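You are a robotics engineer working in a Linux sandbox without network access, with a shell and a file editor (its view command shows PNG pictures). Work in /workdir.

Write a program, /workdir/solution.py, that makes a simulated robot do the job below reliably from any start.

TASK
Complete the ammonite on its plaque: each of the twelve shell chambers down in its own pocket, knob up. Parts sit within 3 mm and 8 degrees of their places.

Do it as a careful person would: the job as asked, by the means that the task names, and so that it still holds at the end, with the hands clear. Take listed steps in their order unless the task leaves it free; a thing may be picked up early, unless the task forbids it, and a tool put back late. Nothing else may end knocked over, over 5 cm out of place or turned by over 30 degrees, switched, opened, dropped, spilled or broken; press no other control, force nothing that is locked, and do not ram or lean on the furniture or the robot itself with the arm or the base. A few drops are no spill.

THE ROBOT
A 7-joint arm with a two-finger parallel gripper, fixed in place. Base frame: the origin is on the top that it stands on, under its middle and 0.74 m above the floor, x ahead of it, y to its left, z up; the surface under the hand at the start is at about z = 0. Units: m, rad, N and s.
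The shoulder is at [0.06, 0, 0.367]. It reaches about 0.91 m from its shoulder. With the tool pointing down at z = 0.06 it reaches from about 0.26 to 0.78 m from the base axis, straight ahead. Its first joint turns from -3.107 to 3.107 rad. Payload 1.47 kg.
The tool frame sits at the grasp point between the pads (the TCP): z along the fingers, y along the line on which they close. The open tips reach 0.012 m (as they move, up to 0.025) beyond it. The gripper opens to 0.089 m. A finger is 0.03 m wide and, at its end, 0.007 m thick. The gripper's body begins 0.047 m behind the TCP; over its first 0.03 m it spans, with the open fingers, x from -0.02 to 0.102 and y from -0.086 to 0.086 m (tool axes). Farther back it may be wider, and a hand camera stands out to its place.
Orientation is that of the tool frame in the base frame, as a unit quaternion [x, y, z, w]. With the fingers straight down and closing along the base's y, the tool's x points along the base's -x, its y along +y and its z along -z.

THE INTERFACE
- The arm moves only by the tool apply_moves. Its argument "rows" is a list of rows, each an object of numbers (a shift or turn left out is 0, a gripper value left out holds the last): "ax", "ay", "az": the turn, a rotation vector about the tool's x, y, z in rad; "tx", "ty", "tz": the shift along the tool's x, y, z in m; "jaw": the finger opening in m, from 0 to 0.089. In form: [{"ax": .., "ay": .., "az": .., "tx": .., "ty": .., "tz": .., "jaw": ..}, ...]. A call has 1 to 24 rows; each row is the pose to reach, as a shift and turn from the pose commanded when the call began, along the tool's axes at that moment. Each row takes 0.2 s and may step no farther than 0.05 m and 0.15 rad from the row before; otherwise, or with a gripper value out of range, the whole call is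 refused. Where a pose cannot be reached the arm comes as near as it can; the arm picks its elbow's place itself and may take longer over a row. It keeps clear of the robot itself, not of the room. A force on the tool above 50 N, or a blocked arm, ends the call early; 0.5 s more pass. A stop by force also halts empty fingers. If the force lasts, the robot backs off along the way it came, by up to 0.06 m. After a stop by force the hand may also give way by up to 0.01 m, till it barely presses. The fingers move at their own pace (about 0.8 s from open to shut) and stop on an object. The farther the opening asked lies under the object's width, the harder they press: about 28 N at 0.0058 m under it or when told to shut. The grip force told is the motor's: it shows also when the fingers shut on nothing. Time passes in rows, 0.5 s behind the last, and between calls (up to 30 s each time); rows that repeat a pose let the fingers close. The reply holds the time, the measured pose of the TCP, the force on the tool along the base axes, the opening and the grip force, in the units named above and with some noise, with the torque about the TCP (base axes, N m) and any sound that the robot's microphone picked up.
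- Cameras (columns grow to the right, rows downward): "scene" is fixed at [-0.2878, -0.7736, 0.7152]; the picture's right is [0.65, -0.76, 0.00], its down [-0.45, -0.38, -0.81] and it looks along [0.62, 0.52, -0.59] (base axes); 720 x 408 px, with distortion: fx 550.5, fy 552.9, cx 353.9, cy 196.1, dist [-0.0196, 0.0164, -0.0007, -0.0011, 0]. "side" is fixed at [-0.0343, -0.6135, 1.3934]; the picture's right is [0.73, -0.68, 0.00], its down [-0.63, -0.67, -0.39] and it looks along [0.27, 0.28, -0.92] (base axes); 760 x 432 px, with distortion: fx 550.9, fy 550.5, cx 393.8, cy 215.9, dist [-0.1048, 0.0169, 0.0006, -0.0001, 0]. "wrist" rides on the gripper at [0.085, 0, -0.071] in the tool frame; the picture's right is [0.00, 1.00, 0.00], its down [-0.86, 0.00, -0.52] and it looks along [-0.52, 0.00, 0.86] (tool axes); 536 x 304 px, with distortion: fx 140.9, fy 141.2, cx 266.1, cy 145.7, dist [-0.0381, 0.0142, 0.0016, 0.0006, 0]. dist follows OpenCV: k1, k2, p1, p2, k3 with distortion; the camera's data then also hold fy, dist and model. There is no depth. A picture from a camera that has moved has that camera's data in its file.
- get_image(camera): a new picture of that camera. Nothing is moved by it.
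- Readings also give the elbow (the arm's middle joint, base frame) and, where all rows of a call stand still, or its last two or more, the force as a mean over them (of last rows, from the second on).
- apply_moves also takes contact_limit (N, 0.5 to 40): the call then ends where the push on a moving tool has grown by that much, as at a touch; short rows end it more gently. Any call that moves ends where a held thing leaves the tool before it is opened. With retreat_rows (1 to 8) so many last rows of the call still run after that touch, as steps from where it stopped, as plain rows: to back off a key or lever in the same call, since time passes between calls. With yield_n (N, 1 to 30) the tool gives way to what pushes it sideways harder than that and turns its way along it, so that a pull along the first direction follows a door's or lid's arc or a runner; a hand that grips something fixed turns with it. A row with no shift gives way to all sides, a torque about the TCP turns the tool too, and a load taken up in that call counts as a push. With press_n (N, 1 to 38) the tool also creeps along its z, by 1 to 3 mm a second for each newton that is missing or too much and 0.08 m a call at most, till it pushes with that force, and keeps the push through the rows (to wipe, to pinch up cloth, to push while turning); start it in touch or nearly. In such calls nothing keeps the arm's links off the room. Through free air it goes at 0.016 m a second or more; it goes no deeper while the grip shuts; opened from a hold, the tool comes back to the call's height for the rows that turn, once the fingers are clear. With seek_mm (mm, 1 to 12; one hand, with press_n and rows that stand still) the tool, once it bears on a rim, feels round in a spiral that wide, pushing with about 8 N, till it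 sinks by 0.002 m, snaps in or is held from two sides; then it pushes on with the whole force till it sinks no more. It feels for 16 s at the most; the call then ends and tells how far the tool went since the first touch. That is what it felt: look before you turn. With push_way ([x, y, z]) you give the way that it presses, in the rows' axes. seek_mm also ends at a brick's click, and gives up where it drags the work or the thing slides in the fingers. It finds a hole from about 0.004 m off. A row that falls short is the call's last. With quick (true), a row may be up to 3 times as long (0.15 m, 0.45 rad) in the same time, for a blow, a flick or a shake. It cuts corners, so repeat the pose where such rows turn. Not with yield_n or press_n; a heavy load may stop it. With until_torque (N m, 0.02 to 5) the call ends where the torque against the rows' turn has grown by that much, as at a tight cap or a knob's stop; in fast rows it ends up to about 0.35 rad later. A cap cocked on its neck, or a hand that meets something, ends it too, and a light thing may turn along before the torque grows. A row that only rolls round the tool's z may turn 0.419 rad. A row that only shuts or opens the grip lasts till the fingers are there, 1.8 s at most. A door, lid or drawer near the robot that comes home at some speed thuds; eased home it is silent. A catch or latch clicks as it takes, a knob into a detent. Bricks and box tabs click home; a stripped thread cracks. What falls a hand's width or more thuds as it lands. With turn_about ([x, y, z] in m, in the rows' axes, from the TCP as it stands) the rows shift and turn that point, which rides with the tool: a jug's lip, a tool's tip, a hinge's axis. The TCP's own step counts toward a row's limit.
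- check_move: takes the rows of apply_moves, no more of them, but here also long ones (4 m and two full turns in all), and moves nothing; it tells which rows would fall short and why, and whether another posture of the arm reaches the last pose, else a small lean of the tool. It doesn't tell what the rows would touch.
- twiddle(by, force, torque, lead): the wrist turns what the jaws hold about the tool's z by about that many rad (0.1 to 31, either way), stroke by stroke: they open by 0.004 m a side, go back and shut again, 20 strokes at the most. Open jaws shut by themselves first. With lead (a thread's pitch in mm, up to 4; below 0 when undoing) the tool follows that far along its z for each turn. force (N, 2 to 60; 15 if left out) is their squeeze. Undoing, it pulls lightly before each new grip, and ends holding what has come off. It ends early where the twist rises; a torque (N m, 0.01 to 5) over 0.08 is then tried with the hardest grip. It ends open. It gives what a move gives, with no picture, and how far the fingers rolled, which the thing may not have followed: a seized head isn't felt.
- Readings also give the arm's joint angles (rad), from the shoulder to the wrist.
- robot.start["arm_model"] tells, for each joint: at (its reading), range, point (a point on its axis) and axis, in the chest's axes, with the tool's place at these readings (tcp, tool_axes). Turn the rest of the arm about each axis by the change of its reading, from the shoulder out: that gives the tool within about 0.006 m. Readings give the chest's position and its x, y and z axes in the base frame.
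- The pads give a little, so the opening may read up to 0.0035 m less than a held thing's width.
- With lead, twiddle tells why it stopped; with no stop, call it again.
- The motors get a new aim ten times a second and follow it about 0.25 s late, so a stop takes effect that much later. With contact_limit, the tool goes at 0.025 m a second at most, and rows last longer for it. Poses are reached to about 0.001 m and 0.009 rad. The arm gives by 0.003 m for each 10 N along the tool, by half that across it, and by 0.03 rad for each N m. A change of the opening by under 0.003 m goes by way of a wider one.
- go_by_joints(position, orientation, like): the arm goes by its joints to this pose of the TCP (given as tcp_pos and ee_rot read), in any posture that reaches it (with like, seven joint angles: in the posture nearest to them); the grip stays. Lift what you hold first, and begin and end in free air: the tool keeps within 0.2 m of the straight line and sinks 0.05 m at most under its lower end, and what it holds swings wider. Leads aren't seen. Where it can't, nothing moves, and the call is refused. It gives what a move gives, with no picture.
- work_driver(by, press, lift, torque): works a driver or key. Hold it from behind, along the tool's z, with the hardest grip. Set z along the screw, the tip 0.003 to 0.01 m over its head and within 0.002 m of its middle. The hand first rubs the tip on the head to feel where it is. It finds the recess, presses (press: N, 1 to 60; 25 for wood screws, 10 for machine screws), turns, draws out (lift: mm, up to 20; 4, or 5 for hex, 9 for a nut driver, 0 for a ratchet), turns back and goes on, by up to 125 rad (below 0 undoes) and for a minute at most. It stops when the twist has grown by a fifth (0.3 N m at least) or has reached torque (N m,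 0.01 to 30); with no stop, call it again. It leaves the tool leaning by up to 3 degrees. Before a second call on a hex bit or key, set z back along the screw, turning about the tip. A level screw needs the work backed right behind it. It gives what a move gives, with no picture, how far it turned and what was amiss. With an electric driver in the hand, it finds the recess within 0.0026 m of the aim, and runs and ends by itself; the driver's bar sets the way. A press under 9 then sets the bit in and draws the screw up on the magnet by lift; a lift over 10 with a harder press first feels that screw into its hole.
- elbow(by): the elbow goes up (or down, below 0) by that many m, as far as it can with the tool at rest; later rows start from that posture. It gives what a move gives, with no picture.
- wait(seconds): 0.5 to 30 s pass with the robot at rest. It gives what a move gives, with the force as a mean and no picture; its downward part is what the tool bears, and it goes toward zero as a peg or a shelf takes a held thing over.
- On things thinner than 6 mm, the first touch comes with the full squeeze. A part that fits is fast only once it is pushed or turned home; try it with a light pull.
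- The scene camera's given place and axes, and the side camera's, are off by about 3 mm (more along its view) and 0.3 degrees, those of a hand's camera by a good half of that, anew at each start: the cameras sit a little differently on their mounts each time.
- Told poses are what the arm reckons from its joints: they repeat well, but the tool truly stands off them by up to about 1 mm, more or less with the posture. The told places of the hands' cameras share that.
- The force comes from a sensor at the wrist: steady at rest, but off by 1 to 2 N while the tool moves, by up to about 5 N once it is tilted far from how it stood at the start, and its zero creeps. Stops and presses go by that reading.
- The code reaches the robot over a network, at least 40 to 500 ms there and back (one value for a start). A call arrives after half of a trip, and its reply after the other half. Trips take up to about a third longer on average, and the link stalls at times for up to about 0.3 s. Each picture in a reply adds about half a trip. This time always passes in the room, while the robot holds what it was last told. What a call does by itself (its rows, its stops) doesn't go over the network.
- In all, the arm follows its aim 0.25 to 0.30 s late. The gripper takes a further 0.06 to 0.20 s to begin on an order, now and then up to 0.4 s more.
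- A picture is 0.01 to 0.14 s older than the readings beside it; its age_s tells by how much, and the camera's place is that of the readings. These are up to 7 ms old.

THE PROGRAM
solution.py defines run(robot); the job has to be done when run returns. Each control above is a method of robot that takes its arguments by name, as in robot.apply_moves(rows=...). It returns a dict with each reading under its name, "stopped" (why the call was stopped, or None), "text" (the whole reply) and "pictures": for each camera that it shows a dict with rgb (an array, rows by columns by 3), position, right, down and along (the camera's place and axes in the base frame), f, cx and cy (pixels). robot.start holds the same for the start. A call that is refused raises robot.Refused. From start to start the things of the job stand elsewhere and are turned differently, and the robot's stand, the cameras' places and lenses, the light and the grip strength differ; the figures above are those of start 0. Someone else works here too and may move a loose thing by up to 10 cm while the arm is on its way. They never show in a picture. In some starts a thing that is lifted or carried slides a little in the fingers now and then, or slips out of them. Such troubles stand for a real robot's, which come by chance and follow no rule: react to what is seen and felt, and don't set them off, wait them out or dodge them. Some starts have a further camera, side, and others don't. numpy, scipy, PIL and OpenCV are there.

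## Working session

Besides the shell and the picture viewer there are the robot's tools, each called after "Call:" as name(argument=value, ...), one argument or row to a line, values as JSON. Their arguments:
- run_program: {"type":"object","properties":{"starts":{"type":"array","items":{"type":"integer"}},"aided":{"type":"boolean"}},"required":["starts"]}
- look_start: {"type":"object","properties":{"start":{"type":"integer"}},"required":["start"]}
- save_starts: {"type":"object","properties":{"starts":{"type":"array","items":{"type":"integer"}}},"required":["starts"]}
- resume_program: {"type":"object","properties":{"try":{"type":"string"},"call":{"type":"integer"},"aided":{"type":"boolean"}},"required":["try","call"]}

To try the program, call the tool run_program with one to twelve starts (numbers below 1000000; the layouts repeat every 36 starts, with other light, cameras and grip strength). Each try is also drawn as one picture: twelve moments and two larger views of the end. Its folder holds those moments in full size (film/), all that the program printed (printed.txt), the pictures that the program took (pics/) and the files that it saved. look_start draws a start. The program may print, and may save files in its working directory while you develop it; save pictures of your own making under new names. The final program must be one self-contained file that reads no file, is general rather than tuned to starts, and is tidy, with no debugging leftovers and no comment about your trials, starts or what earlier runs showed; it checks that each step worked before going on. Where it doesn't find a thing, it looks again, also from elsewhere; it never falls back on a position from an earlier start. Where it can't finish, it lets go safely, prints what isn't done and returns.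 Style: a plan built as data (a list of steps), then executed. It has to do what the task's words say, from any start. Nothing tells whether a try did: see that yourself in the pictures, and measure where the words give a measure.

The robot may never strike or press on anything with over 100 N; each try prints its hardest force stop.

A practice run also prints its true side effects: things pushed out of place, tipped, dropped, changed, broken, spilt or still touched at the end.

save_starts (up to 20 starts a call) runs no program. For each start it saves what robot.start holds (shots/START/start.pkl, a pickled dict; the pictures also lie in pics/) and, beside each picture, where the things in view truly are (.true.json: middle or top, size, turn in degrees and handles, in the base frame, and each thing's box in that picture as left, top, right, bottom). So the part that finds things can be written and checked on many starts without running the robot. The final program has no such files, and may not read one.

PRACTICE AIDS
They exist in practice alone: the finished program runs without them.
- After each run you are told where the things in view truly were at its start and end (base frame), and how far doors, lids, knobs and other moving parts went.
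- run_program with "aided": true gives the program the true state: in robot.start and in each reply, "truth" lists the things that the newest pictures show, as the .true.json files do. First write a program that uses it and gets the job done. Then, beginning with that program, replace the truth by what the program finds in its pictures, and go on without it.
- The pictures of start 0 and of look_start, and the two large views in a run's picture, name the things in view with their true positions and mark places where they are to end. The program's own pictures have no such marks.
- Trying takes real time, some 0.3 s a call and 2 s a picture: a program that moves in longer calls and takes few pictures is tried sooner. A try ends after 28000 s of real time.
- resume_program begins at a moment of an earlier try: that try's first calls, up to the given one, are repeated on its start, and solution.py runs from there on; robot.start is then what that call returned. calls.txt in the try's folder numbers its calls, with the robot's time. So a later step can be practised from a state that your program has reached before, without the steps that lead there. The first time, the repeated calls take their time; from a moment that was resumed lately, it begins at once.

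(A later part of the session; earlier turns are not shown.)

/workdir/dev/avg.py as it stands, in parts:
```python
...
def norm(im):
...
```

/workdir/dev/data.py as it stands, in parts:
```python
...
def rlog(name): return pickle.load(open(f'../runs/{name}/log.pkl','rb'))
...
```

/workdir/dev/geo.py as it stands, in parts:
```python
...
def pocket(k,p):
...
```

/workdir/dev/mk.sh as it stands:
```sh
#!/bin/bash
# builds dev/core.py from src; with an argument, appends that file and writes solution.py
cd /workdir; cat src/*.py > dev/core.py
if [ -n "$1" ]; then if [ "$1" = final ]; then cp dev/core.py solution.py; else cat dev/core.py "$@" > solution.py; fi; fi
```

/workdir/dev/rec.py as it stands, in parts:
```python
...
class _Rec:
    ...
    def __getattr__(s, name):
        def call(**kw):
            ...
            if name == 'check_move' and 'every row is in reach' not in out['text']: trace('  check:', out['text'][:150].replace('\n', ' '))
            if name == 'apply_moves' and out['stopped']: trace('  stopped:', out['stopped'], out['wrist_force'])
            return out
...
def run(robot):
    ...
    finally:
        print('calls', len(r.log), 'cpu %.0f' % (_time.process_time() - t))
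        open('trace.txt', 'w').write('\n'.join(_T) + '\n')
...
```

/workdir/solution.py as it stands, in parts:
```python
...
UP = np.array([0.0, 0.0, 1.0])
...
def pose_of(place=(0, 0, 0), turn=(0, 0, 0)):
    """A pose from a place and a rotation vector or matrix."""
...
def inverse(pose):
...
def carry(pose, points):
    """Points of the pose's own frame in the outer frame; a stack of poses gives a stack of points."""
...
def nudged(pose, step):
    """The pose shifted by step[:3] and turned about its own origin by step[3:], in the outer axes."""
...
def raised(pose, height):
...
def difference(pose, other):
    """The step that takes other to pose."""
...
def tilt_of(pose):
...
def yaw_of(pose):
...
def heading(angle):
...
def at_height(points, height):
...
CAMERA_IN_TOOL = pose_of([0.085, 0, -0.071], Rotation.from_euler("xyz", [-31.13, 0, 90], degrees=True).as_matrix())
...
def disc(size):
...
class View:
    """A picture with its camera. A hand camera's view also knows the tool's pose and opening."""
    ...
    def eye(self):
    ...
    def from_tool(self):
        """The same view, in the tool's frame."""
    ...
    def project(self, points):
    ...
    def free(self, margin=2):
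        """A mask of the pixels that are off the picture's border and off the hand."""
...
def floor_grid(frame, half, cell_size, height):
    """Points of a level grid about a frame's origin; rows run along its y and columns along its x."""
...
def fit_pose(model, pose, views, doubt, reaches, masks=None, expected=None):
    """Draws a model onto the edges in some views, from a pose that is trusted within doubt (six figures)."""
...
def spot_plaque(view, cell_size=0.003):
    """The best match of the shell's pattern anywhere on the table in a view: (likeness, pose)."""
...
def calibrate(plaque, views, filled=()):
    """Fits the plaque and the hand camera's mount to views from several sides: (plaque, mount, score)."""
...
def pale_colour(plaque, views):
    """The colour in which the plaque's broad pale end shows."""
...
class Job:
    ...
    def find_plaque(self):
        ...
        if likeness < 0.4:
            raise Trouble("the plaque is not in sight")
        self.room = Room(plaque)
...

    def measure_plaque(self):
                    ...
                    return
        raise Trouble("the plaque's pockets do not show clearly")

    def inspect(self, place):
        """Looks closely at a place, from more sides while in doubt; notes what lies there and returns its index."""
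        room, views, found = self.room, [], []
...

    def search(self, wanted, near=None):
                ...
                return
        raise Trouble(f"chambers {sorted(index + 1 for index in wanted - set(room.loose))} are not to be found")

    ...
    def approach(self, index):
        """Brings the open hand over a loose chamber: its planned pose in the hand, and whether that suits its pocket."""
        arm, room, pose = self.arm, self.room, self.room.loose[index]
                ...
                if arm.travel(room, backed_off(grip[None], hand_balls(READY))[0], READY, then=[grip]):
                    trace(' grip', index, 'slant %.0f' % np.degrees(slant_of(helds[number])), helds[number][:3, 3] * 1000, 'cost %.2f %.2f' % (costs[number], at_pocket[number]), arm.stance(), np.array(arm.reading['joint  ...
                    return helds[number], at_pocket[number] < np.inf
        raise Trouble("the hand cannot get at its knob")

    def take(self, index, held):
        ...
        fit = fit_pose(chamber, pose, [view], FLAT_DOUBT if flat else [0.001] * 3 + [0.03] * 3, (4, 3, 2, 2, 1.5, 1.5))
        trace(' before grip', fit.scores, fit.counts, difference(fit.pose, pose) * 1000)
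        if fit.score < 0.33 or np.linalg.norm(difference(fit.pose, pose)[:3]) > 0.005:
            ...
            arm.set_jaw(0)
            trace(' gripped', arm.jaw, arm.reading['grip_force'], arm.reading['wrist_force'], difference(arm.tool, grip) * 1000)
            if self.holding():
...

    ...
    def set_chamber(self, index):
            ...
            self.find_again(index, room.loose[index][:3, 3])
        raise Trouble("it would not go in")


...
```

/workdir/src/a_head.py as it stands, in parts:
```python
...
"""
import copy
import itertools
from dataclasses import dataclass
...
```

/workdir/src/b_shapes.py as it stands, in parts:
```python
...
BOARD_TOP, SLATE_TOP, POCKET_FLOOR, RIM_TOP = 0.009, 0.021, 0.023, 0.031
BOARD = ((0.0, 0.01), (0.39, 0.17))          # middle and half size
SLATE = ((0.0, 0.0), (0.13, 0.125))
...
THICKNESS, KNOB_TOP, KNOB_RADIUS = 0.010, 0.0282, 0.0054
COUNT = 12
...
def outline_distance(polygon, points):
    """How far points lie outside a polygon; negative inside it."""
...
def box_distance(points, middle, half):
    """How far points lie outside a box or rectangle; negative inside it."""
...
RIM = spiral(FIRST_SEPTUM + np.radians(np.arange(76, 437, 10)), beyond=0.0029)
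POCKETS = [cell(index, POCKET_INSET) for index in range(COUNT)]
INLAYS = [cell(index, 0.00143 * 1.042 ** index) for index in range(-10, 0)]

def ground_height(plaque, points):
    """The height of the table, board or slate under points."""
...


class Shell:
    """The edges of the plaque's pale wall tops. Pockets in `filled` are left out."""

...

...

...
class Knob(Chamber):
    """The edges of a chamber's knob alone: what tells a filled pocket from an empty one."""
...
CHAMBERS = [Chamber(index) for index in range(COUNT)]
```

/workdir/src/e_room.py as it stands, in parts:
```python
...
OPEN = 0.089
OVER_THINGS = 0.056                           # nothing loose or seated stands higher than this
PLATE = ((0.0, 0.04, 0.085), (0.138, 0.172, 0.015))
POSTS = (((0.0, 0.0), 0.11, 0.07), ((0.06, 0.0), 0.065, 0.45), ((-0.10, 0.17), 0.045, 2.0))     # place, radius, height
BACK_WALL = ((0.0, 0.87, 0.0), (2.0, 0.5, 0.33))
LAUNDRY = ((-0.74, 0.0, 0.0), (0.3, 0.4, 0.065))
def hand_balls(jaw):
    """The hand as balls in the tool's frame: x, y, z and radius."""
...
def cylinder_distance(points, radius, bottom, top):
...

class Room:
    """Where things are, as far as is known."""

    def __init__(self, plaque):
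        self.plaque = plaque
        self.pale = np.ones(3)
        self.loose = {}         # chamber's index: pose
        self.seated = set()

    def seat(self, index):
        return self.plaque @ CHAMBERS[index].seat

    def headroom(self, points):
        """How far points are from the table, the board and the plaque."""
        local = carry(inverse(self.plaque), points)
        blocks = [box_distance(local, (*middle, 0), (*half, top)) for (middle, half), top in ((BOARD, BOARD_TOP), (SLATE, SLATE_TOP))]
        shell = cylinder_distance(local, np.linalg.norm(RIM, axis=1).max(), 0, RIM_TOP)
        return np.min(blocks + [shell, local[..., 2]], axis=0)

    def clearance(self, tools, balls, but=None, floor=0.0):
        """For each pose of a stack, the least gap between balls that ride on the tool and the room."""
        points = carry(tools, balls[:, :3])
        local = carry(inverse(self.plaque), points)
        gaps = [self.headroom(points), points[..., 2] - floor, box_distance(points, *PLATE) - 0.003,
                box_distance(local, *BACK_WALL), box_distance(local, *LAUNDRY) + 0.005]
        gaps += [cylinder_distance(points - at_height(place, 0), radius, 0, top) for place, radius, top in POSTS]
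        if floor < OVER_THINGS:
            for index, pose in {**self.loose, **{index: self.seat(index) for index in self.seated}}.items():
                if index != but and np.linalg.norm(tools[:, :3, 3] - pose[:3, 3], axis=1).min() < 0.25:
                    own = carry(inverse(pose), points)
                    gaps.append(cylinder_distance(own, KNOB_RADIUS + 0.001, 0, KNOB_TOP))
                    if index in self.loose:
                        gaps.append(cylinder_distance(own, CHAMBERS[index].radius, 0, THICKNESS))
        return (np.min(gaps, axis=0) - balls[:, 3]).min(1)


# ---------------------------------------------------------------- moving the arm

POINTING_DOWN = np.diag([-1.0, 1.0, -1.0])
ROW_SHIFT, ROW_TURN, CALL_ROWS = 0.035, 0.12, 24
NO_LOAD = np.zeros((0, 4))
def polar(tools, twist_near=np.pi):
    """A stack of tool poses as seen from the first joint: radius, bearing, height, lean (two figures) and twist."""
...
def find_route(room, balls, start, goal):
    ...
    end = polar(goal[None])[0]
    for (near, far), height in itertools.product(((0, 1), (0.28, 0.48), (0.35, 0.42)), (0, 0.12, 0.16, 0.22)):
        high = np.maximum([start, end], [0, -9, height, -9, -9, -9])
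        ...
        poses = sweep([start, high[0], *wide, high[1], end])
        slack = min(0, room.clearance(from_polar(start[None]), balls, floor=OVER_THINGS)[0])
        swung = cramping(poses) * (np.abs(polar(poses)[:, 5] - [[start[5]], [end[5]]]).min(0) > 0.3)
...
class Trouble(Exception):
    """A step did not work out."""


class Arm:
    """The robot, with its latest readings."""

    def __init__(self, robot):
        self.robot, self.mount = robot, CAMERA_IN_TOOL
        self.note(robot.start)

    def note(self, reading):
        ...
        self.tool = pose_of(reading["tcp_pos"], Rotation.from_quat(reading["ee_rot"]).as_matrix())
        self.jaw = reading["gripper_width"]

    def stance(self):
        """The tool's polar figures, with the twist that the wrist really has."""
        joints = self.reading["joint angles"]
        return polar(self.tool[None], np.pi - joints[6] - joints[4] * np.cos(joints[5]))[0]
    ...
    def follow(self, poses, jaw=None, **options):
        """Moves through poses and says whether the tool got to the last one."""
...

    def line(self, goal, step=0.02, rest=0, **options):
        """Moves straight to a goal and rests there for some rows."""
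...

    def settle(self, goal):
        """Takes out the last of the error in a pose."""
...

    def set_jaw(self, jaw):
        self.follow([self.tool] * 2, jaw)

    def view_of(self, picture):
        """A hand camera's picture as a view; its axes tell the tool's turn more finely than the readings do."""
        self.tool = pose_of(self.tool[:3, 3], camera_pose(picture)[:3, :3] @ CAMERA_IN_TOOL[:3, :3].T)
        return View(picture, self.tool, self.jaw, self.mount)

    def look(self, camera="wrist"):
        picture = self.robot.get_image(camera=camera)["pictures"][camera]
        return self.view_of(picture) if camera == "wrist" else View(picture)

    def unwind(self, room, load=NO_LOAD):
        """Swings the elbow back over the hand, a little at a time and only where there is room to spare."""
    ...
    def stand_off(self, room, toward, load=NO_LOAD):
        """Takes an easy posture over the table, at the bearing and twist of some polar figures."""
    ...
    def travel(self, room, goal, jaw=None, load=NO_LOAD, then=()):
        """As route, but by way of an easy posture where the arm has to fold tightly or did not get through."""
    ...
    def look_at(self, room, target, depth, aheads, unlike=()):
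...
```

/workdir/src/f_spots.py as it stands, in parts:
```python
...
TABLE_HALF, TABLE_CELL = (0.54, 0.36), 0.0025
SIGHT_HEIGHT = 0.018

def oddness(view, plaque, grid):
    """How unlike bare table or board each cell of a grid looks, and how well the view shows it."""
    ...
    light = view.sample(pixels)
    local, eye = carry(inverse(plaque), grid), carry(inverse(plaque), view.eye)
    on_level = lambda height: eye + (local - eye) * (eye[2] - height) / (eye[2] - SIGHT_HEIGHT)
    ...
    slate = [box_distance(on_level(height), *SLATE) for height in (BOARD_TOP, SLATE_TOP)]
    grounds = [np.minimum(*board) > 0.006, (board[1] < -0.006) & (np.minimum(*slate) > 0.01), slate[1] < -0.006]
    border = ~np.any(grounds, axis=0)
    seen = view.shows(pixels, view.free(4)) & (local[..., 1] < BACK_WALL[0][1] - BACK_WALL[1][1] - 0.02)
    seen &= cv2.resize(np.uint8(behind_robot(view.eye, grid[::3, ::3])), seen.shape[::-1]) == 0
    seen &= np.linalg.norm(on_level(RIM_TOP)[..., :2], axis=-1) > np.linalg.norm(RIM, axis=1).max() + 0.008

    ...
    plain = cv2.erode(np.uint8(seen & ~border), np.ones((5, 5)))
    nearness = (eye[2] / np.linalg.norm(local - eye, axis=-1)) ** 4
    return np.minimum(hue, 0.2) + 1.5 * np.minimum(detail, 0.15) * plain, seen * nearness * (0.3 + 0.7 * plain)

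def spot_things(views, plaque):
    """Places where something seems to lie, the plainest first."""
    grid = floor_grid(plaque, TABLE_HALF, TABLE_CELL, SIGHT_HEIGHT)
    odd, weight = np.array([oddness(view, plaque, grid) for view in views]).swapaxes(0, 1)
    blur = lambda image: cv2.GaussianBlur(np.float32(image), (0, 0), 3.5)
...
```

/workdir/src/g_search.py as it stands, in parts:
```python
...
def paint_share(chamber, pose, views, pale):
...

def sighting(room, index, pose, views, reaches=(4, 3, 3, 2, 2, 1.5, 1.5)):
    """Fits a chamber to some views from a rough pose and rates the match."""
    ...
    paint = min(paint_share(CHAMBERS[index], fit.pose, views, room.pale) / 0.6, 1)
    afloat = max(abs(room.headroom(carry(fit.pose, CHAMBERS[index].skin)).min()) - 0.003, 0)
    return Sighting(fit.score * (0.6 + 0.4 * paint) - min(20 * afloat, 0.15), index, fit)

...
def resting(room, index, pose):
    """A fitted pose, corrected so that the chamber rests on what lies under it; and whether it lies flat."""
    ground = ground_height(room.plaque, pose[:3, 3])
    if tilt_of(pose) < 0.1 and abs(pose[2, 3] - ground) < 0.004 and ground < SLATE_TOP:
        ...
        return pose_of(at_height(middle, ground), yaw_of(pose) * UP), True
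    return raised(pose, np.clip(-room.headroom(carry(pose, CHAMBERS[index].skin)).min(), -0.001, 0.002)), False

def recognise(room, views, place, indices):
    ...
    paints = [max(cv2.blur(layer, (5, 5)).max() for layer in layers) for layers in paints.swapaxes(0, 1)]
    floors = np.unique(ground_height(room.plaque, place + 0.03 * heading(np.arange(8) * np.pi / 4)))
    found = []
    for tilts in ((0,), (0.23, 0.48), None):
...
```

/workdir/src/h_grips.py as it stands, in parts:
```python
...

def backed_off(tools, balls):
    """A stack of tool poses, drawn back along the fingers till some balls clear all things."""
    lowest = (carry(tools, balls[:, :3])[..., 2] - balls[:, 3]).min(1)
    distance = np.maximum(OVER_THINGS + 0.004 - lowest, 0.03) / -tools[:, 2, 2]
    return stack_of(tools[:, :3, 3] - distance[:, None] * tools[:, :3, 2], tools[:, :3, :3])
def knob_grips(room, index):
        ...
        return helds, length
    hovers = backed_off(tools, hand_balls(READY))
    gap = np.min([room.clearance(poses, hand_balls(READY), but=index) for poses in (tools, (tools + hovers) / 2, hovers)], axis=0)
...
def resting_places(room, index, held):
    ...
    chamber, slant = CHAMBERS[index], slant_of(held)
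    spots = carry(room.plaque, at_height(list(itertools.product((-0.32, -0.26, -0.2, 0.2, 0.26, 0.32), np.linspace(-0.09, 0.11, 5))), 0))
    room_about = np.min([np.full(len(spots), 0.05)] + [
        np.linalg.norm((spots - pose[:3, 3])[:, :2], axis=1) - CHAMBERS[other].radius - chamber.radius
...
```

```bash
cd /workdir; python - <<'E'
def edit(p,*pairs):
    s=open(p).read()
    for a,b in pairs:
        assert a in s,(p,a)
        s=s.replace(a,b)
    open(p,'w').write(s)
def between(p,a,b):
    s=open(p).read(); i=s.index(a); return s[i:s.index(b,i)]
p='src/b_shapes.py'
edit(p,(between(p,"def ground_height","class Shell"),""),
 ("POCKETS = [cell","SHELL_RADIUS = np.linalg.norm(RIM, axis=1).max()\nPOCKETS = [cell"))
p='src/e_room.py'
edit(p,(between(p,"class Room:","# ---------------------------------------------------------------- moving the arm"),'''class Room:
    """Where things are, as far as is known."""

    def __init__(self, plaque):
        self.board = self.plaque = plaque
        self.pale = np.ones(3)
        self.loose = {}         # chamber's index: pose
        self.seated = set()

    def seat(self, index):
        return self.plaque @ CHAMBERS[index].seat

    @property
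    def top(self):
        """A height that no chamber reaches."""
        return max([OVER_KNOBS] + [carry(pose, CHAMBERS[index].corners)[:, 2].max() + 0.004 for index, pose in self.loose.items()])

    def ground(self, points):
        """The height of the shell, slate, board or table under points."""
        local, on_board = carry(inverse(self.plaque), points), box_distance(carry(inverse(self.board), points), *BOARD) < 0
        return np.select([outline_distance(RIM, local) < 0, box_distance(local, *SLATE) < 0, on_board],
                         [RIM_TOP, SLATE_TOP, BOARD_TOP], 0.0)

    def over_shell(self, point):
        return np.linalg.norm((point - self.plaque[:3, 3])[:2]) < SHELL_RADIUS + 0.02

    def headroom(self, points):
        """How far points are from the table, the board and the plaque."""
        local = carry(inverse(self.plaque), points)
        return np.min([box_distance(carry(inverse(self.board), points), (*BOARD[0], 0), (*BOARD[1], BOARD_TOP)),
                       box_distance(local, (*SLATE[0], 0), (*SLATE[1], SLATE_TOP)),
                       cylinder_distance(local, SHELL_RADIUS, 0, RIM_TOP), local[..., 2]], axis=0)

    def clearance(self, tools, balls, but=None, aloft=False):
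        """For each pose of a stack, the least gap between balls that ride on the tool and the room.

        Aloft, the balls have to stay above all chambers; else they may pass between them.
        """
        points = carry(tools, balls[:, :3])
        local = carry(inverse(self.board), points)
        gaps = [points[..., 2] - self.top if aloft else self.headroom(points), box_distance(points, *PLATE) - 0.003,
                box_distance(local, *BACK_WALL), box_distance(local, *LAUNDRY) + 0.005]
        gaps += [cylinder_distance(points - at_height(place, 0), radius, 0, top) for place, radius, top in POSTS]
        for index, pose in {} if aloft else {**self.loose, **{index: self.seat(index) for index in self.seated}}.items():
            if index != but and np.linalg.norm(tools[:, :3, 3] - pose[:3, 3], axis=1).min() < 0.25:
                own = carry(inverse(pose), points)
                gaps.append(cylinder_distance(own, KNOB_RADIUS + 0.001, 0, KNOB_TOP))
                if index in self.loose:
                    gaps.append(cylinder_distance(own, CHAMBERS[index].radius, 0, THICKNESS))
        return (np.min(gaps, axis=0) - balls[:, 3]).min(1)


'''),
 ("OVER_THINGS = 0.056                           # nothing loose or seated stands higher than this","OVER_KNOBS = POCKET_FLOOR + KNOB_TOP + 0.005"),
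 ("floor=OVER_THINGS","aloft=True"),
 ("ROW_SHIFT, ROW_TURN, CALL_ROWS = 0.035, 0.12, 24","ROW_SHIFT, ROW_TURN, CALL_ROWS = 0.042, 0.138, 24"),
 ("for (near, far), height in itertools.product(((0, 1), (0.28, 0.48), (0.35, 0.42)), (0, 0.12, 0.16, 0.22)):","for height, (near, far) in itertools.product((0, 0.12, 0.16, 0.22), ((0, 1), (0.28, 0.48), (0.35, 0.42))):"),
 (between(p,"    def settle(self","    def set_jaw"),""),
 ('''    """A step did not work out."""
''','''    """A step did not work out."""


class Slipped(Trouble):
    """The chamber has left the fingers."""
'''),
 ('''        self.robot, self.mount = robot, CAMERA_IN_TOOL
''','''        self.robot, self.mount, self.carrying = robot, CAMERA_IN_TOOL, False
'''),
 ('''        self.jaw = reading["gripper_width"]
''','''        self.jaw = reading["gripper_width"]
        if self.carrying and self.jaw < KNOB_RADIUS:
            self.carrying = False
            raise Slipped("it slipped out of the fingers")
'''),
 ('''    def set_jaw(self, jaw):
        self.follow([self.tool] * 2, jaw)
''','''    def set_jaw(self, jaw):
        self.carrying = False
        self.follow([self.tool] * 2, jaw)

    def rise(self, height, load=NO_LOAD):
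        """Moves straight up till the hand and its load are above a height."""
        balls = np.r_[hand_balls(self.jaw), load]
        lack = height - (carry(self.tool, balls[:, :3])[:, 2] - balls[:, 3]).min()
        if lack > 0.001:
            self.line(raised(self.tool, lack), step=0.012)
'''),
)
p='src/f_spots.py'
edit(p,("def oddness(view, plaque, grid):","def oddness(view, room, grid):"),
 (between(p,"    local, eye = carry","    grounds = ["),'''    eye = view.eye
    on_level = lambda frame, height: carry(inverse(frame), eye + (grid - eye) * (eye[2] - height) / (eye[2] - SIGHT_HEIGHT))
    board = [box_distance(on_level(room.board, height), *BOARD) for height in (0, BOARD_TOP)]
    slate = [box_distance(on_level(room.plaque, height), *SLATE) for height in (BOARD_TOP, SLATE_TOP)]
'''),
 ("(local[..., 1] < BACK_WALL","(on_level(room.board, SIGHT_HEIGHT)[..., 1] < BACK_WALL"),
 ("np.linalg.norm(on_level(RIM_TOP)[..., :2], axis=-1) > np.linalg.norm(RIM, axis=1).max() + 0.008","np.linalg.norm(on_level(room.plaque, RIM_TOP)[..., :2], axis=-1) > SHELL_RADIUS + 0.008"),
 ("np.linalg.norm(local - eye, axis=-1)","np.linalg.norm(grid - eye, axis=-1)"),
 ("def spot_things(views, plaque):","def spot_things(views, room):"),
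 ("floor_grid(plaque, TABLE_HALF","floor_grid(room.board, TABLE_HALF"),
 ("oddness(view, plaque, grid) for","oddness(view, room, grid) for"))
p='src/g_search.py'
edit(p,("ground_height(room.plaque, pose[:3, 3])","room.ground(pose[:3, 3])"),
 ("    afloat = max(abs(room.headroom(carry(fit.pose, CHAMBERS[index].skin)).min()) - 0.003, 0)\n",
  "    afloat = max(abs(rest_gap(room, index, fit.pose)) - 0.003, 0)\n"),
 ("def sighting(room,",'''def rest_gap(room, index, pose):
    """How far a chamber hovers over its support; on the shell, with its pockets and knobs, there is no telling."""
    return 0.0 if room.over_shell(pose[:3, 3]) else room.headroom(carry(pose, CHAMBERS[index].skin)).min()


def sighting(room,'''),
 ("np.clip(-room.headroom(carry(pose, CHAMBERS[index].skin)).min(), -0.001, 0.002)","np.clip(-rest_gap(room, index, pose), -0.001, 0.002)"),
 ("    floors = np.unique(ground_height(room.plaque, place + 0.03 * heading(np.arange(8) * np.pi / 4)))\n",
  "    floors = np.unique(room.ground(place + 0.03 * heading(np.arange(8) * np.pi / 4)))\n    floors = np.r_[floors, POCKET_FLOOR + 0.002, RIM_TOP + 0.005] if RIM_TOP in floors else floors\n"))
p='src/h_grips.py'
edit(p,("def backed_off(tools, balls):","def backed_off(room, tools, balls):"),("OVER_THINGS + 0.004","room.top + 0.004"),
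 ("backed_off(tools, hand_balls(READY))","backed_off(room, tools, hand_balls(READY))"),
 ("spots = carry(room.plaque,","spots = carry(room.board,"),
 ("[np.full(len(spots), 0.05)] + [","[np.minimum(box_distance(carry(inverse(room.plaque), spots), *SLATE) - chamber.radius + 0.02, 0.05)] + ["))
E
cat > src/i_job.py <<'E'


# ---------------------------------------------------------------- the job

STATIONS = ((-0.11, 0.13), (-0.33, 0.13), (-0.33, -0.14), (-0.11, -0.17), (0.11, -0.17), (0.33, -0.15), (0.33, 0.13), (0.11, 0.13))
TOUCH = 4.0                                   # newtons at which a careful move ends
ATTEMPTS = 10
# Heights over the pocket's floor on the way in, closest where the chamber meets the rim.
WAY_IN = np.r_[np.linspace(0.0105, 0.006, 7), np.linspace(0.0047, -0.003, 7)]
# Shifts along x and y and turns, in steps of a pocket's play, with which a chamber is offered to its pocket.
OFFERS = (((0, 0, 0), (1, 0, 0), (-1, 0, 0), (0, 1, 0), (0, -1, 0)),
          ((0, 0, 0), (0, 0, 1), (0, 0, -1), (1, 1, 0), (-1, -1, 0), (1, -1, 0), (-1, 1, 0)))


def trace(*words): pass


class Job:
    def __init__(self, robot):
        self.robot, self.arm, self.room = robot, Arm(robot), None
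        self.surveys = []       # (target, view) of each wide look so far
        self.hand = None        # (index, pose in the tool's frame) of the chamber taken last

    # ------------------------------------------------------------ finding things

    def find_plaque(self):
        arm = self.arm
        views = [arm.view_of(picture) if camera == "wrist" else View(picture)
                 for camera, picture in self.robot.start["pictures"].items()]
        for _ in range(4):
            likeness, plaque = max(map(spot_plaque, views), key=lambda match: match[0])
            if likeness > 0.4:
                self.room = Room(plaque)
                return self.measure_plaque()
            arm.line(nudged(arm.tool, np.r_[np.zeros(5), np.sign(np.pi - arm.stance()[5]) * 2.0]))
            views = [arm.look("scene"), arm.look()]
        raise Trouble("the plaque is not in sight")

    def measure_plaque(self):
        arm, room, views = self.arm, self.room, []
        for _ in range(7):
            view = arm.look_at(room, at_height(room.plaque[:3, 3], RIM_TOP), 0.15, (0.085,), views[-2:])
            if view is None:
                break
            views.append(view)
            if len(views) >= 3:
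                likeness, rough = spot_plaque(view)
                plaque, mount, score = calibrate(rough if likeness > 0.4 else room.plaque, views[-3:], room.seated)
                trace('plaque', likeness, score, plaque[:3, 3] * 1000, difference(mount, CAMERA_IN_TOOL) * 1000)
                if score > 0.65:
                    room.plaque, arm.mount, room.pale = plaque, mount, pale_colour(plaque, views[-3:])
                    if np.linalg.norm(plaque[:3, 3] - room.board[:3, 3]) < 0.025:
                        room.board = plaque
                    return
        raise Trouble("the plaque's pockets do not show clearly")

    def inspect(self, place):
        """Looks closely at a place, from more sides while in doubt; notes what lies there and returns its index."""
        room, views, found = self.room, [], []
        for ahead in (0.025, 0.07, 0.04, 0.02, 0.07):
            view = self.arm.look_at(room, at_height(place, SIGHT_HEIGHT + room.ground(place) / 2), 0.132, (ahead,), views)
            views += [view] if view else []
            if view and len(views) > 1:
                found = recognise(room, views[-4:], place, set(range(COUNT)) - room.seated)
                trace(' inspect', place[:2], len(views), [(one.index, round(one.merit, 2), round(np.degrees(tilt_of(one.fit.pose)))) for one in found[:3]])
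                if not found or found[0].merit < 0.25 + 0.04 * len(views) or beyond_doubt(found):
                    break
        best = max(found, key=lambda one: one.merit - 0.08 * (one.index in room.loose), default=None)
        if best is None or best.merit < 0.45:
            return None
        room.loose[best.index] = resting(room, best.index, best.fit.pose)[0]
        trace(' found', best.index, room.loose[best.index][:3, 3] * 1000, round(np.degrees(yaw_of(best.fit.pose))), round(np.degrees(tilt_of(best.fit.pose))))
        return best.index

    def survey(self, targets):
        """Wide views of some targets, each from a side that was not used for it lately."""
        first = len(self.surveys)
        for target in targets:
            earlier = [view for other, view in self.surveys if np.allclose(other, target)][-2:]
            view = self.arm.look_at(self.room, target, 0.22, (0.07,), earlier)
            self.surveys += [(target, view)] if view else []
        return [view for _, view in self.surveys[first:]]

    def visit(self, places, wanted):
        """Inspects places, the likeliest first, till some chambers are all known; says whether they are."""
        room, places, misses = self.room, list(places), 0
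        while places and misses < 6 and not wanted <= set(room.loose):
            likeliest = places[:max(len(wanted - set(room.loose)) - 3, 1)]
            place = places.pop(int(np.argmin([np.linalg.norm(place - self.arm.tool[:3, 3]) for place in likeliest])))
            if all(np.linalg.norm((place - pose[:3, 3])[:2]) > CHAMBERS[index].radius + 0.005 for index, pose in room.loose.items()):
                misses += self.inspect(place) is None
        return wanted <= set(room.loose)

    def search_about(self, wanted, middle):
        """Looks for some chambers within a hand's length of a place, on the shell too."""
        room, views = self.room, self.survey([at_height(middle, SIGHT_HEIGHT)] * 3)
        if not views:
            return False
        places = [place for place in spot_things(views, room) if np.linalg.norm((place - middle)[:2]) < 0.17]
        grid = floor_grid(pose_of(middle), (0.12, 0.12), 0.04, 0).reshape(-1, 3)
        found = [one for place in grid if room.over_shell(place) for one in recognise(room, views, place, wanted - set(room.loose))[:1]]
        found.sort(key=lambda one: -one.merit)
        trace(' about', np.array(places)[:4, :2].tolist() if places else None, [(round(one.merit, 2), one.fit.pose[:2, 3]) for one in found[:3]])
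        plain = [one.fit.pose[:3, 3] for one in found[:2] if one.merit > 0.55]
        return self.visit(plain + places + [one.fit.pose[:3, 3] for one in found[len(plain):3]], wanted)

    def search_table(self, wanted):
        """Looks for some chambers all over the table and the shell, from ever new sides."""
        room = self.room
        for _ in range(2):
            views = self.survey(carry(room.board, at_height(STATIONS, SIGHT_HEIGHT)))
            if views and self.visit(spot_things(views, room), wanted) or self.search_about(wanted, room.plaque[:3, 3]):
                return
        raise Trouble(f"chambers {sorted(index + 1 for index in wanted - set(room.loose))} are not to be found")

    def find_chambers(self):
        self.search_table(set(range(COUNT)))

    def find_again(self, index, near):
        self.room.loose.pop(index, None)
        if self.inspect(at_height(near, SIGHT_HEIGHT)) != index and not self.search_about({index}, near):
            self.search_table({index})

    def shows_seated(self, index, view):
        """Whether a view shows a chamber's knob standing where it does when the chamber is down in its pocket."""
        seat = self.room.seat(index)
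        fit = fit_pose(Knob(index), seat, [view], [0.001, 0.001, 0.0005, 0.001, 0.001, 0.001], (3, 2, 1.5, 1.5))
        trace(' knob', index, fit.scores, fit.counts, difference(fit.pose, seat)[:3] * 1000)
        return fit.counts[0] >= 8 and fit.score > 0.55 and np.linalg.norm(difference(fit.pose, seat)[:3]) < 0.002

    def confirm_seated(self, index, views):
        """Checks a chamber's seat in some views and, failing those, from up to three other sides."""
        if any(self.shows_seated(index, view) for view in views):
            return True
        views = []
        for ahead in (0.035, 0.02, 0.05):
            view = self.arm.look_at(self.room, at_height(self.room.seat(index)[:3, 3], RIM_TOP), 0.13, (ahead,), views)
            views += [view] if view else []
            if view and self.shows_seated(index, view):
                return True
        return False

    # ------------------------------------------------------------ handling a chamber

    def approach(self, index, tried):
        """Brings the open hand over a loose chamber: its planned pose in the hand, and whether that suits its pocket."""
        arm, room, pose = self.arm, self.room, self.room.loose[index]
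        arm.unwind(room)
        helds, costs = knob_grips(room, index)
        costs = costs + 0.1 * np.abs(polar(pose @ inverse(helds))[:, 5] - arm.stance()[5])
        costs = costs + sum(0.7 * np.exp(-np.square(helds - held).sum((1, 2))) for held in tried)
        at_pocket = pocket_costs(room, index, helds) if resting(room, index, pose)[1] else np.full(len(helds), np.inf)
        order = np.argsort(costs + np.minimum(at_pocket, 8))
        for number in order[varied(helds[order], 40)]:
            grip = pose @ inverse(helds[number])
            if at_pocket[number] < np.inf or len(resting_places(room, index, helds[number])):
                if arm.travel(room, backed_off(room, grip[None], hand_balls(READY))[0], READY, then=[grip]):
                    trace('GRIP', index, 'slant %.0f' % np.degrees(slant_of(helds[number])), helds[number][:3, 3] * 1000, 'cost %.2f %.2f' % (costs[number], at_pocket[number]), arm.stance())
                    return helds[number], at_pocket[number] < np.inf
        raise Trouble("the hand cannot get at its knob")

    def take(self, index, held):
        """From just over a chamber, makes sure that it is still there, grips its knob and lifts it; says whether."""
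        arm, room, chamber = self.arm, self.room, CHAMBERS[index]
        pose, flat = resting(room, index, room.loose[index])
        view = arm.look()
        doubt = [0.003, 0.003, 0.0002, 0.003, 0.003, 0.15] if flat else [0.001] * 3 + [0.03] * 3
        fit = fit_pose(chamber, pose, [view], doubt, (4, 3, 2, 2, 1.5, 1.5))
        paint = paint_share(chamber, fit.pose, [view], room.pale)
        trace(' before grip', fit.scores, fit.counts, round(paint, 2), difference(fit.pose, pose) * 1000)
        if fit.score < (0.22 if paint > 0.5 else 0.4) or np.linalg.norm(difference(fit.pose, pose)[:3]) > 0.005:
            return False
        hover, grip = arm.tool, fit.pose @ inverse(held)
        arm.line(grip @ pose_of([0, 0, -0.012]), step=0.005, then=[grip @ pose_of([0, 0, z]) for z in (-0.008, -0.005, -0.002, 0)],
                 contact_limit=TOUCH)
        if np.linalg.norm(difference(grip, arm.tool)[:3]) < 0.004:
            arm.set_jaw(0)
            trace(' gripped', arm.jaw, arm.reading['grip_force'], arm.reading['wrist_force'], difference(arm.tool, grip) * 1000)
            if KNOB_RADIUS < arm.jaw < 3 * KNOB_RADIUS:
                self.hand, arm.carrying = (index, centred(inverse(arm.tool) @ fit.pose)), True
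                arm.line(backed_off(room, arm.tool[None], self.load)[0], step=0.012)
                return True
            arm.set_jaw(READY)
        arm.line(hover)
        return False

    @property
    def load(self):
        return load_of(CHAMBERS[self.hand[0]], self.hand[1])

    def let_go(self, jaw):
        self.arm.set_jaw(jaw)
        self.arm.rise(self.room.top + 0.012)

    def put_aside(self):
        """Sets the held chamber down on the board, upright if the grip allows, or else where it came from."""
        arm, room, (index, held) = self.arm, self.room, self.hand
        places = resting_places(room, index, held)
        for tool in [*places[varied(places, 30)], room.loose[index] @ inverse(held)]:
            if arm.travel(room, raised(tool, room.top + 0.005 - carry(tool, self.load[:, :3])[:, 2].min()), load=self.load, then=[tool]):
                trace(' aside', arm.stance())
                arm.line(raised(tool, 0.012), step=0.005, then=[raised(tool, z) for z in np.linspace(0.011, -0.005, 13)], contact_limit=TOUCH)
                trace(' down', difference(arm.tool, tool) * 1000, arm.reading['wrist_force'])
                if difference(arm.tool, tool)[2] < 0.0095:
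                    room.loose[index] = arm.tool @ held
                    return self.let_go(READY)
                arm.rise(room.top + 0.005, self.load)
        raise Trouble("there is no place to put it down")

    def check_grip(self, view):
        """Measures anew how the chamber sits in the fingers; it may have slid."""
        (index, held), views = self.hand, [view.from_tool()]
        chamber = CHAMBERS[index]
        fit = fit_pose(chamber, held, views, [0.0006, 0.0004, 0.0003, 0.005, 0.01, 0.05], (3, 2, 2, 1.5, 1.5, 1.5))
        trace(' in hand', fit.scores, fit.counts, difference(fit.pose, held) * 1000)
        if fit.score < 0.6:
            pivot = pose_of(carry(held, KNOB_MIDDLE))
            slides = itertools.product((-0.004, 0, 0.004), (0, 0.004), (-0.2, 0, 0.2), (-0.2, 0, 0.2))
            guesses = [nudged(pivot, np.array([x, 0, z, 0, pitch, 0])) @ inverse(pivot) @ held @ pose_of(turn=spin * UP)
                       for x, z, pitch, spin in slides]
            slid = max((fit_pose(chamber, guess, views, [0.002, 0.0004, 0.001, 0.01, 0.06, 0.1], (3, 2, 1.5, 1.5))
                        for guess in guesses), key=lambda other: other.score)
            trace(' slid?', slid.scores, difference(slid.pose, held) * 1000)
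            fit = slid if slid.score > fit.score + 0.15 else fit
        self.hand = (index, fit.pose)

    def find_pocket(self, view):
        """The held chamber's seat as one view shows it; None if the plaque is not where it was."""
        room, mask = self.room, view.free().copy()
        for index, pose in [(self.hand[0], view.tool @ self.hand[1])] + [(index, room.seat(index)) for index in room.seated]:
            cv2.fillConvexPoly(mask, cv2.convexHull(view.project(carry(pose, CHAMBERS[index].corners)).astype(np.int32)), 0)
        fit = fit_pose(Shell(room.seated), room.plaque, [view], [0.002, 0.002, 0.001, 0.003, 0.003, 0.005],
                       (4, 3, 2, 1.5, 1.5), [cv2.erode(mask, disc(3))])
        seat = fit.pose @ CHAMBERS[self.hand[0]].seat
        trace(' pocket', fit.scores, fit.counts, difference(seat, room.seat(self.hand[0])) * 1000)
        return seat if fit.score > 0.35 else None

    def insert(self):
        """Carries the held chamber to its pocket and feels it in; says whether it got down to the pocket's floor."""
        arm, room, index = self.arm, self.room, self.hand[0]
        for offers in OFFERS:
            tool = room.seat(index) @ inverse(self.hand[1])
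            if not arm.travel(room, raised(tool, room.top + 0.004 - POCKET_FLOOR), load=self.load, then=[tool]):
                return False
            view = arm.look()
            self.check_grip(view)
            seat = self.find_pocket(view)
            if seat is None or pocket_costs(room, index, self.hand[1][None])[0] == np.inf:
                return False
            for x, y, turn in offers:
                shift = 0.0007 * np.r_[x * tool[:3, 0] + y * tool[:3, 1], 0, 0, turn / CHAMBERS[index].radius]
                aim = nudged(seat, shift) @ inverse(self.hand[1])
                arm.line(raised(aim, WAY_IN[0] + 0.001), step=0.005, then=[raised(aim, z) for z in WAY_IN], contact_limit=TOUCH)
                trace(' probe', (x, y, turn), difference(arm.tool, aim) * 1000, arm.reading['wrist_force'])
                if difference(arm.tool, aim)[2] < 0.002:
                    return True
            arm.rise(room.top + 0.004, self.load)
        return False

    def carry_home(self, index, tried):
        """One attempt to bring a loose chamber nearer to its seat; returns where it should be afterwards."""
        arm, room = self.arm, self.room
        held, direct = self.approach(index, tried)
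        tried.append(held)
        try:
            if not self.take(index, held):
                return room.loose[index]
            if direct and self.insert():
                self.let_go(LOOSENED)
                return room.seat(index)
            self.put_aside()
        except Slipped:
            trace('SLIPPED', arm.tool[:3, 3] * 1000)
            arm.rise(room.top + 0.03)
            return raised(arm.tool @ self.hand[1], -0.03)
        if direct:
            self.measure_plaque()
        return room.loose[index]

    def set_chamber(self, index):
        arm, room, tried = self.arm, self.room, []
        while index not in room.seated:
            if len(tried) == ATTEMPTS:
                raise Trouble("it would not go in")
            if index not in room.loose:
                self.search_table({index})
            pose = self.carry_home(index, tried)
            room.loose.pop(index)
            at_seat = lambda pose: np.linalg.norm(difference(pose, room.seat(index))[:3]) < 0.003
            if not (at_seat(pose) and self.confirm_seated(index, [arm.look()])):
                self.find_again(index, pose[:3, 3])
                if not (at_seat(room.loose[index]) and self.confirm_seated(index, [])):
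                    continue
            room.loose.pop(index, None)
            room.seated.add(index)

    def check_shell(self):
        """Looks the shell over; a chamber that is not in its seat counts as loose again."""
        room, views = self.room, []
        for _ in range(2):
            view = self.arm.look_at(room, at_height(room.plaque[:3, 3], RIM_TOP), 0.16, (0.04,), views)
            views += [view] if view else []
        for index in sorted(room.seated):
            if not self.confirm_seated(index, views):
                room.seated.remove(index)
                self.find_again(index, room.seat(index)[:3, 3])

    def finish_up(self):
        """Goes back to the chambers that are still loose."""
        for index in sorted(set(range(COUNT)) - self.room.seated):
            self.attempt(f"set chamber {index + 1} after all", Job.set_chamber, index)

    def stand_back(self):
        radius, bearing, _, _, _, twist = self.arm.stance()
        self.arm.rise(self.room.top + 0.012)
        self.arm.stand_off(self.room, [radius, bearing, 0.22, 0, 0, twist])

    def attempt(self, name, step, *arguments):
        """Does one step; if it fails, says why and leaves the hand empty and clear."""
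        try:
            step(self, *arguments)
        except (Trouble, self.robot.Refused) as trouble:
            print(f"Could not {name}: {trouble}.")
            if self.arm.carrying:
                self.attempt("put the chamber down", Job.lay_down)

    def lay_down(self):
        """Puts the held chamber aside or, failing that, down where the hand is."""
        try:
            self.put_aside()
        except Trouble:
            self.arm.line(raised(self.arm.tool, -self.arm.tool[2, 3]), step=0.003, contact_limit=TOUCH)
            self.room.loose.pop(self.hand[0], None)
            self.let_go(READY)


PLAN = [
    ("find the plaque", Job.find_plaque),
    ("find the chambers", Job.find_chambers),
    *[(f"set chamber {index + 1}", Job.set_chamber, index) for index in range(COUNT)],
    ("check the shell", Job.check_shell),
    ("finish up", Job.finish_up),
    ("stand back", Job.stand_back),
]


def run(robot):
    job = Job(robot)
    for step in PLAN:
        job.attempt(*step)
        if job.room is None:
            break
    missing = [index + 1 for index in range(COUNT) if job.room is None or index not in job.room.seated]
    print(f"Not done: chambers {missing} are not in their pockets." if missing else "All twelve chambers are in their pockets.")
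E
python - <<'E'
p='/workdir/src/e_room.py'; s=open(p).read()
i=s.index("    def line(self"); j=s.index("    def set_jaw")
s=s[:i]+'''    def line(self, goal, step=0.02, then=(), **options):
        """Moves straight to a goal and on through some further poses."""
        change = difference(goal, self.tool)
        count = 1 + int(max(np.linalg.norm(change[:3]) / step, np.linalg.norm(change[3:]) / 0.08))
        return self.follow([nudged(self.tool, change * (row + 1) / count) for row in range(count)] + list(then), **options)

'''+s[j:]
open(p,'w').write(s)
E
cat >> dev/rec.py <<'E'
E
sed -i "s/if name == 'apply_moves' and out\['stopped'\]: trace('  stopped:', out\['stopped'\], out\['wrist_force'\])/if name != 'check_move' and out.get('stopped') and 'as much as was asked' not in out['stopped']: trace('  STOPPED:', out['stopped'], out['wrist_force'], out['gripper_width'])/" dev/rec.py
sed -i "s/print('calls', len(r.log), 'cpu %.0f' % (_time.process_time() - t))/trace('calls', len(r.log), 'cpu %.0f' % (_time.process_time() - t))/" dev/rec.py
dev/mk.sh dev/rec.py; python -m pyflakes solution.py 2>&1 | head; python -c "import solution"; grep -n "OVER_THINGS\|ground_height" src/*
```

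```text
python3.13: No module named pyflakes
```

```bash
cd /workdir; python - <<'E'
def edit(p,*pairs):
    s=open(p).read()
    for a,b in pairs:
        assert a in s,(p,a)
        s=s.replace(a,b)
    open(p,'w').write(s)
p='src/i_job.py'; s=open(p).read()
i=s.index("    def attempt(self, name"); j=s.index("PLAN = [")
s=s[:i]+'''    def free_hand(self):
        """Puts a held chamber aside or, failing that, down where the hand is."""
        arm = self.arm
        with contextlib.suppress(Trouble, self.robot.Refused):
            self.put_aside()
        with contextlib.suppress(Trouble, self.robot.Refused):
            if arm.carrying:
                arm.line(raised(arm.tool, -arm.tool[2, 3]), step=0.003, contact_limit=TOUCH)
                self.room.loose.pop(self.hand[0], None)
                self.let_go(READY)

    def attempt(self, name, step, *arguments):
        """Does one step; if it fails, says why and leaves the hand empty."""
        try:
            step(self, *arguments)
        except (Trouble, self.robot.Refused) as trouble:
            print(f"Could not {name}: {trouble}.")
            if self.arm.carrying:
                self.free_hand()


'''+s[j:]
open(p,'w').write(s)
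edit(p,('''            arm.rise(room.top + 0.03)
            return raised(arm.tool @ self.hand[1], -0.03)
''','''            pose = arm.tool @ self.hand[1]
            arm.rise(room.top + 0.03)
            return pose
'''))
edit('src/a_head.py',("import copy\n","import contextlib\nimport copy\n"))
E
dev/mk.sh dev/rec.py; python -c "import solution"; cd dev; cat >> data.py <<'E'
def fk(m,q):
    T=np.eye(4)
    for a,p,ax,qq in zip(m['at'],m['point'],m['axis'],q):
        T=T@pose_of(p)@pose_of(turn=np.array(ax)*(qq-a))@pose_of(-np.array(p))
    return pose_of([0,0,0.3669])@T@pose_of(m['tcp'],np.array(m['tool_axes']).T)
E
python - <<'E'
from data import *
L=rlog('010_start0'); m=L[0][2]['arm_model']; last=L[0][2]
for i,(n,kw,r) in enumerate(L):
    if isinstance(r,str) or 'tcp_pos' not in r: continue
    if n=='go_by_joints':
        a,b=np.array(last['joint angles']),np.array(r['joint angles'])
        print(i,'%.1fs'%(r['clock']-last['clock']),a,b,difference(fk(m,(a+b)/2),fk(m,a))*1000)
    last=r
E
```

```text
77 1.5s [-0.59 -0.05  0.42  2.75  0.04  0.45  1.37] [-0.3  -0.05  0.11  2.75  0.    0.45  1.4 ] [-0.   -0.21  0.08  0.57 -0.2  -1.04]
92 1.6s [-0.03 -0.07 -0.78  2.75 -0.12  0.45 -1.6 ] [-0.46 -0.06 -0.34  2.75 -0.04  0.45 -1.65] [ 0.29 -0.3   0.66 -1.76 -1.4  -0.64]
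93 1.3s [-0.46 -0.06 -0.34  2.75 -0.04  0.45 -1.65] [-0.74 -0.05 -0.05  2.75 -0.    0.45 -1.68] [ 0.08  0.04  0.06 -0.2   0.21  0.09]
163 10.2s [-0.84  0.21 -0.3   2.71  0.24  0.25  0.52] [-1.02  0.2  -0.15  2.71  0.11  0.24  0.62] [-0.12  0.24 -0.36  1.15  0.98  0.85]
349 1.7s [-0.53  0.16 -0.39  2.72  0.23  0.28  1.99] [-0.81  0.15 -0.13  2.72  0.07  0.27  2.1 ] [-0.08  0.42 -0.45  1.8   1.14 -0.65]
514 2.2s [-0.83  0.39 -0.36  2.42  0.36  0.39  0.36] [-1.03  0.36 -0.18  2.42  0.17  0.37  0.49] [-0.54 -0.22 -0.24  0.85  0.86 -0.43]
628 1.9s [-1.2   0.2   0.52  2.69 -0.36  0.29 -1.75] [-0.78  0.17  0.15  2.7  -0.1   0.27 -1.94] [-1.45  1.14 -1.85  5.22  5.76  0.7 ]
646 1.2s [-0.78  0.35 -0.42  2.44  0.38  0.41 -0.22] [-1.02  0.32 -0.2   2.45  0.18  0.39 -0.07] [-0.26  0.91 -1.21  4.6   1.9  -0.25]
718 1.3s [-0.9   0.33 -0.31  2.45  0.26  0.39 -0.12] [-1.09  0.31 -0.14  2.45  0.1   0.38 -0.01] [-0.41 -0.21 -0.26  1.19  0.8   0.59]
```

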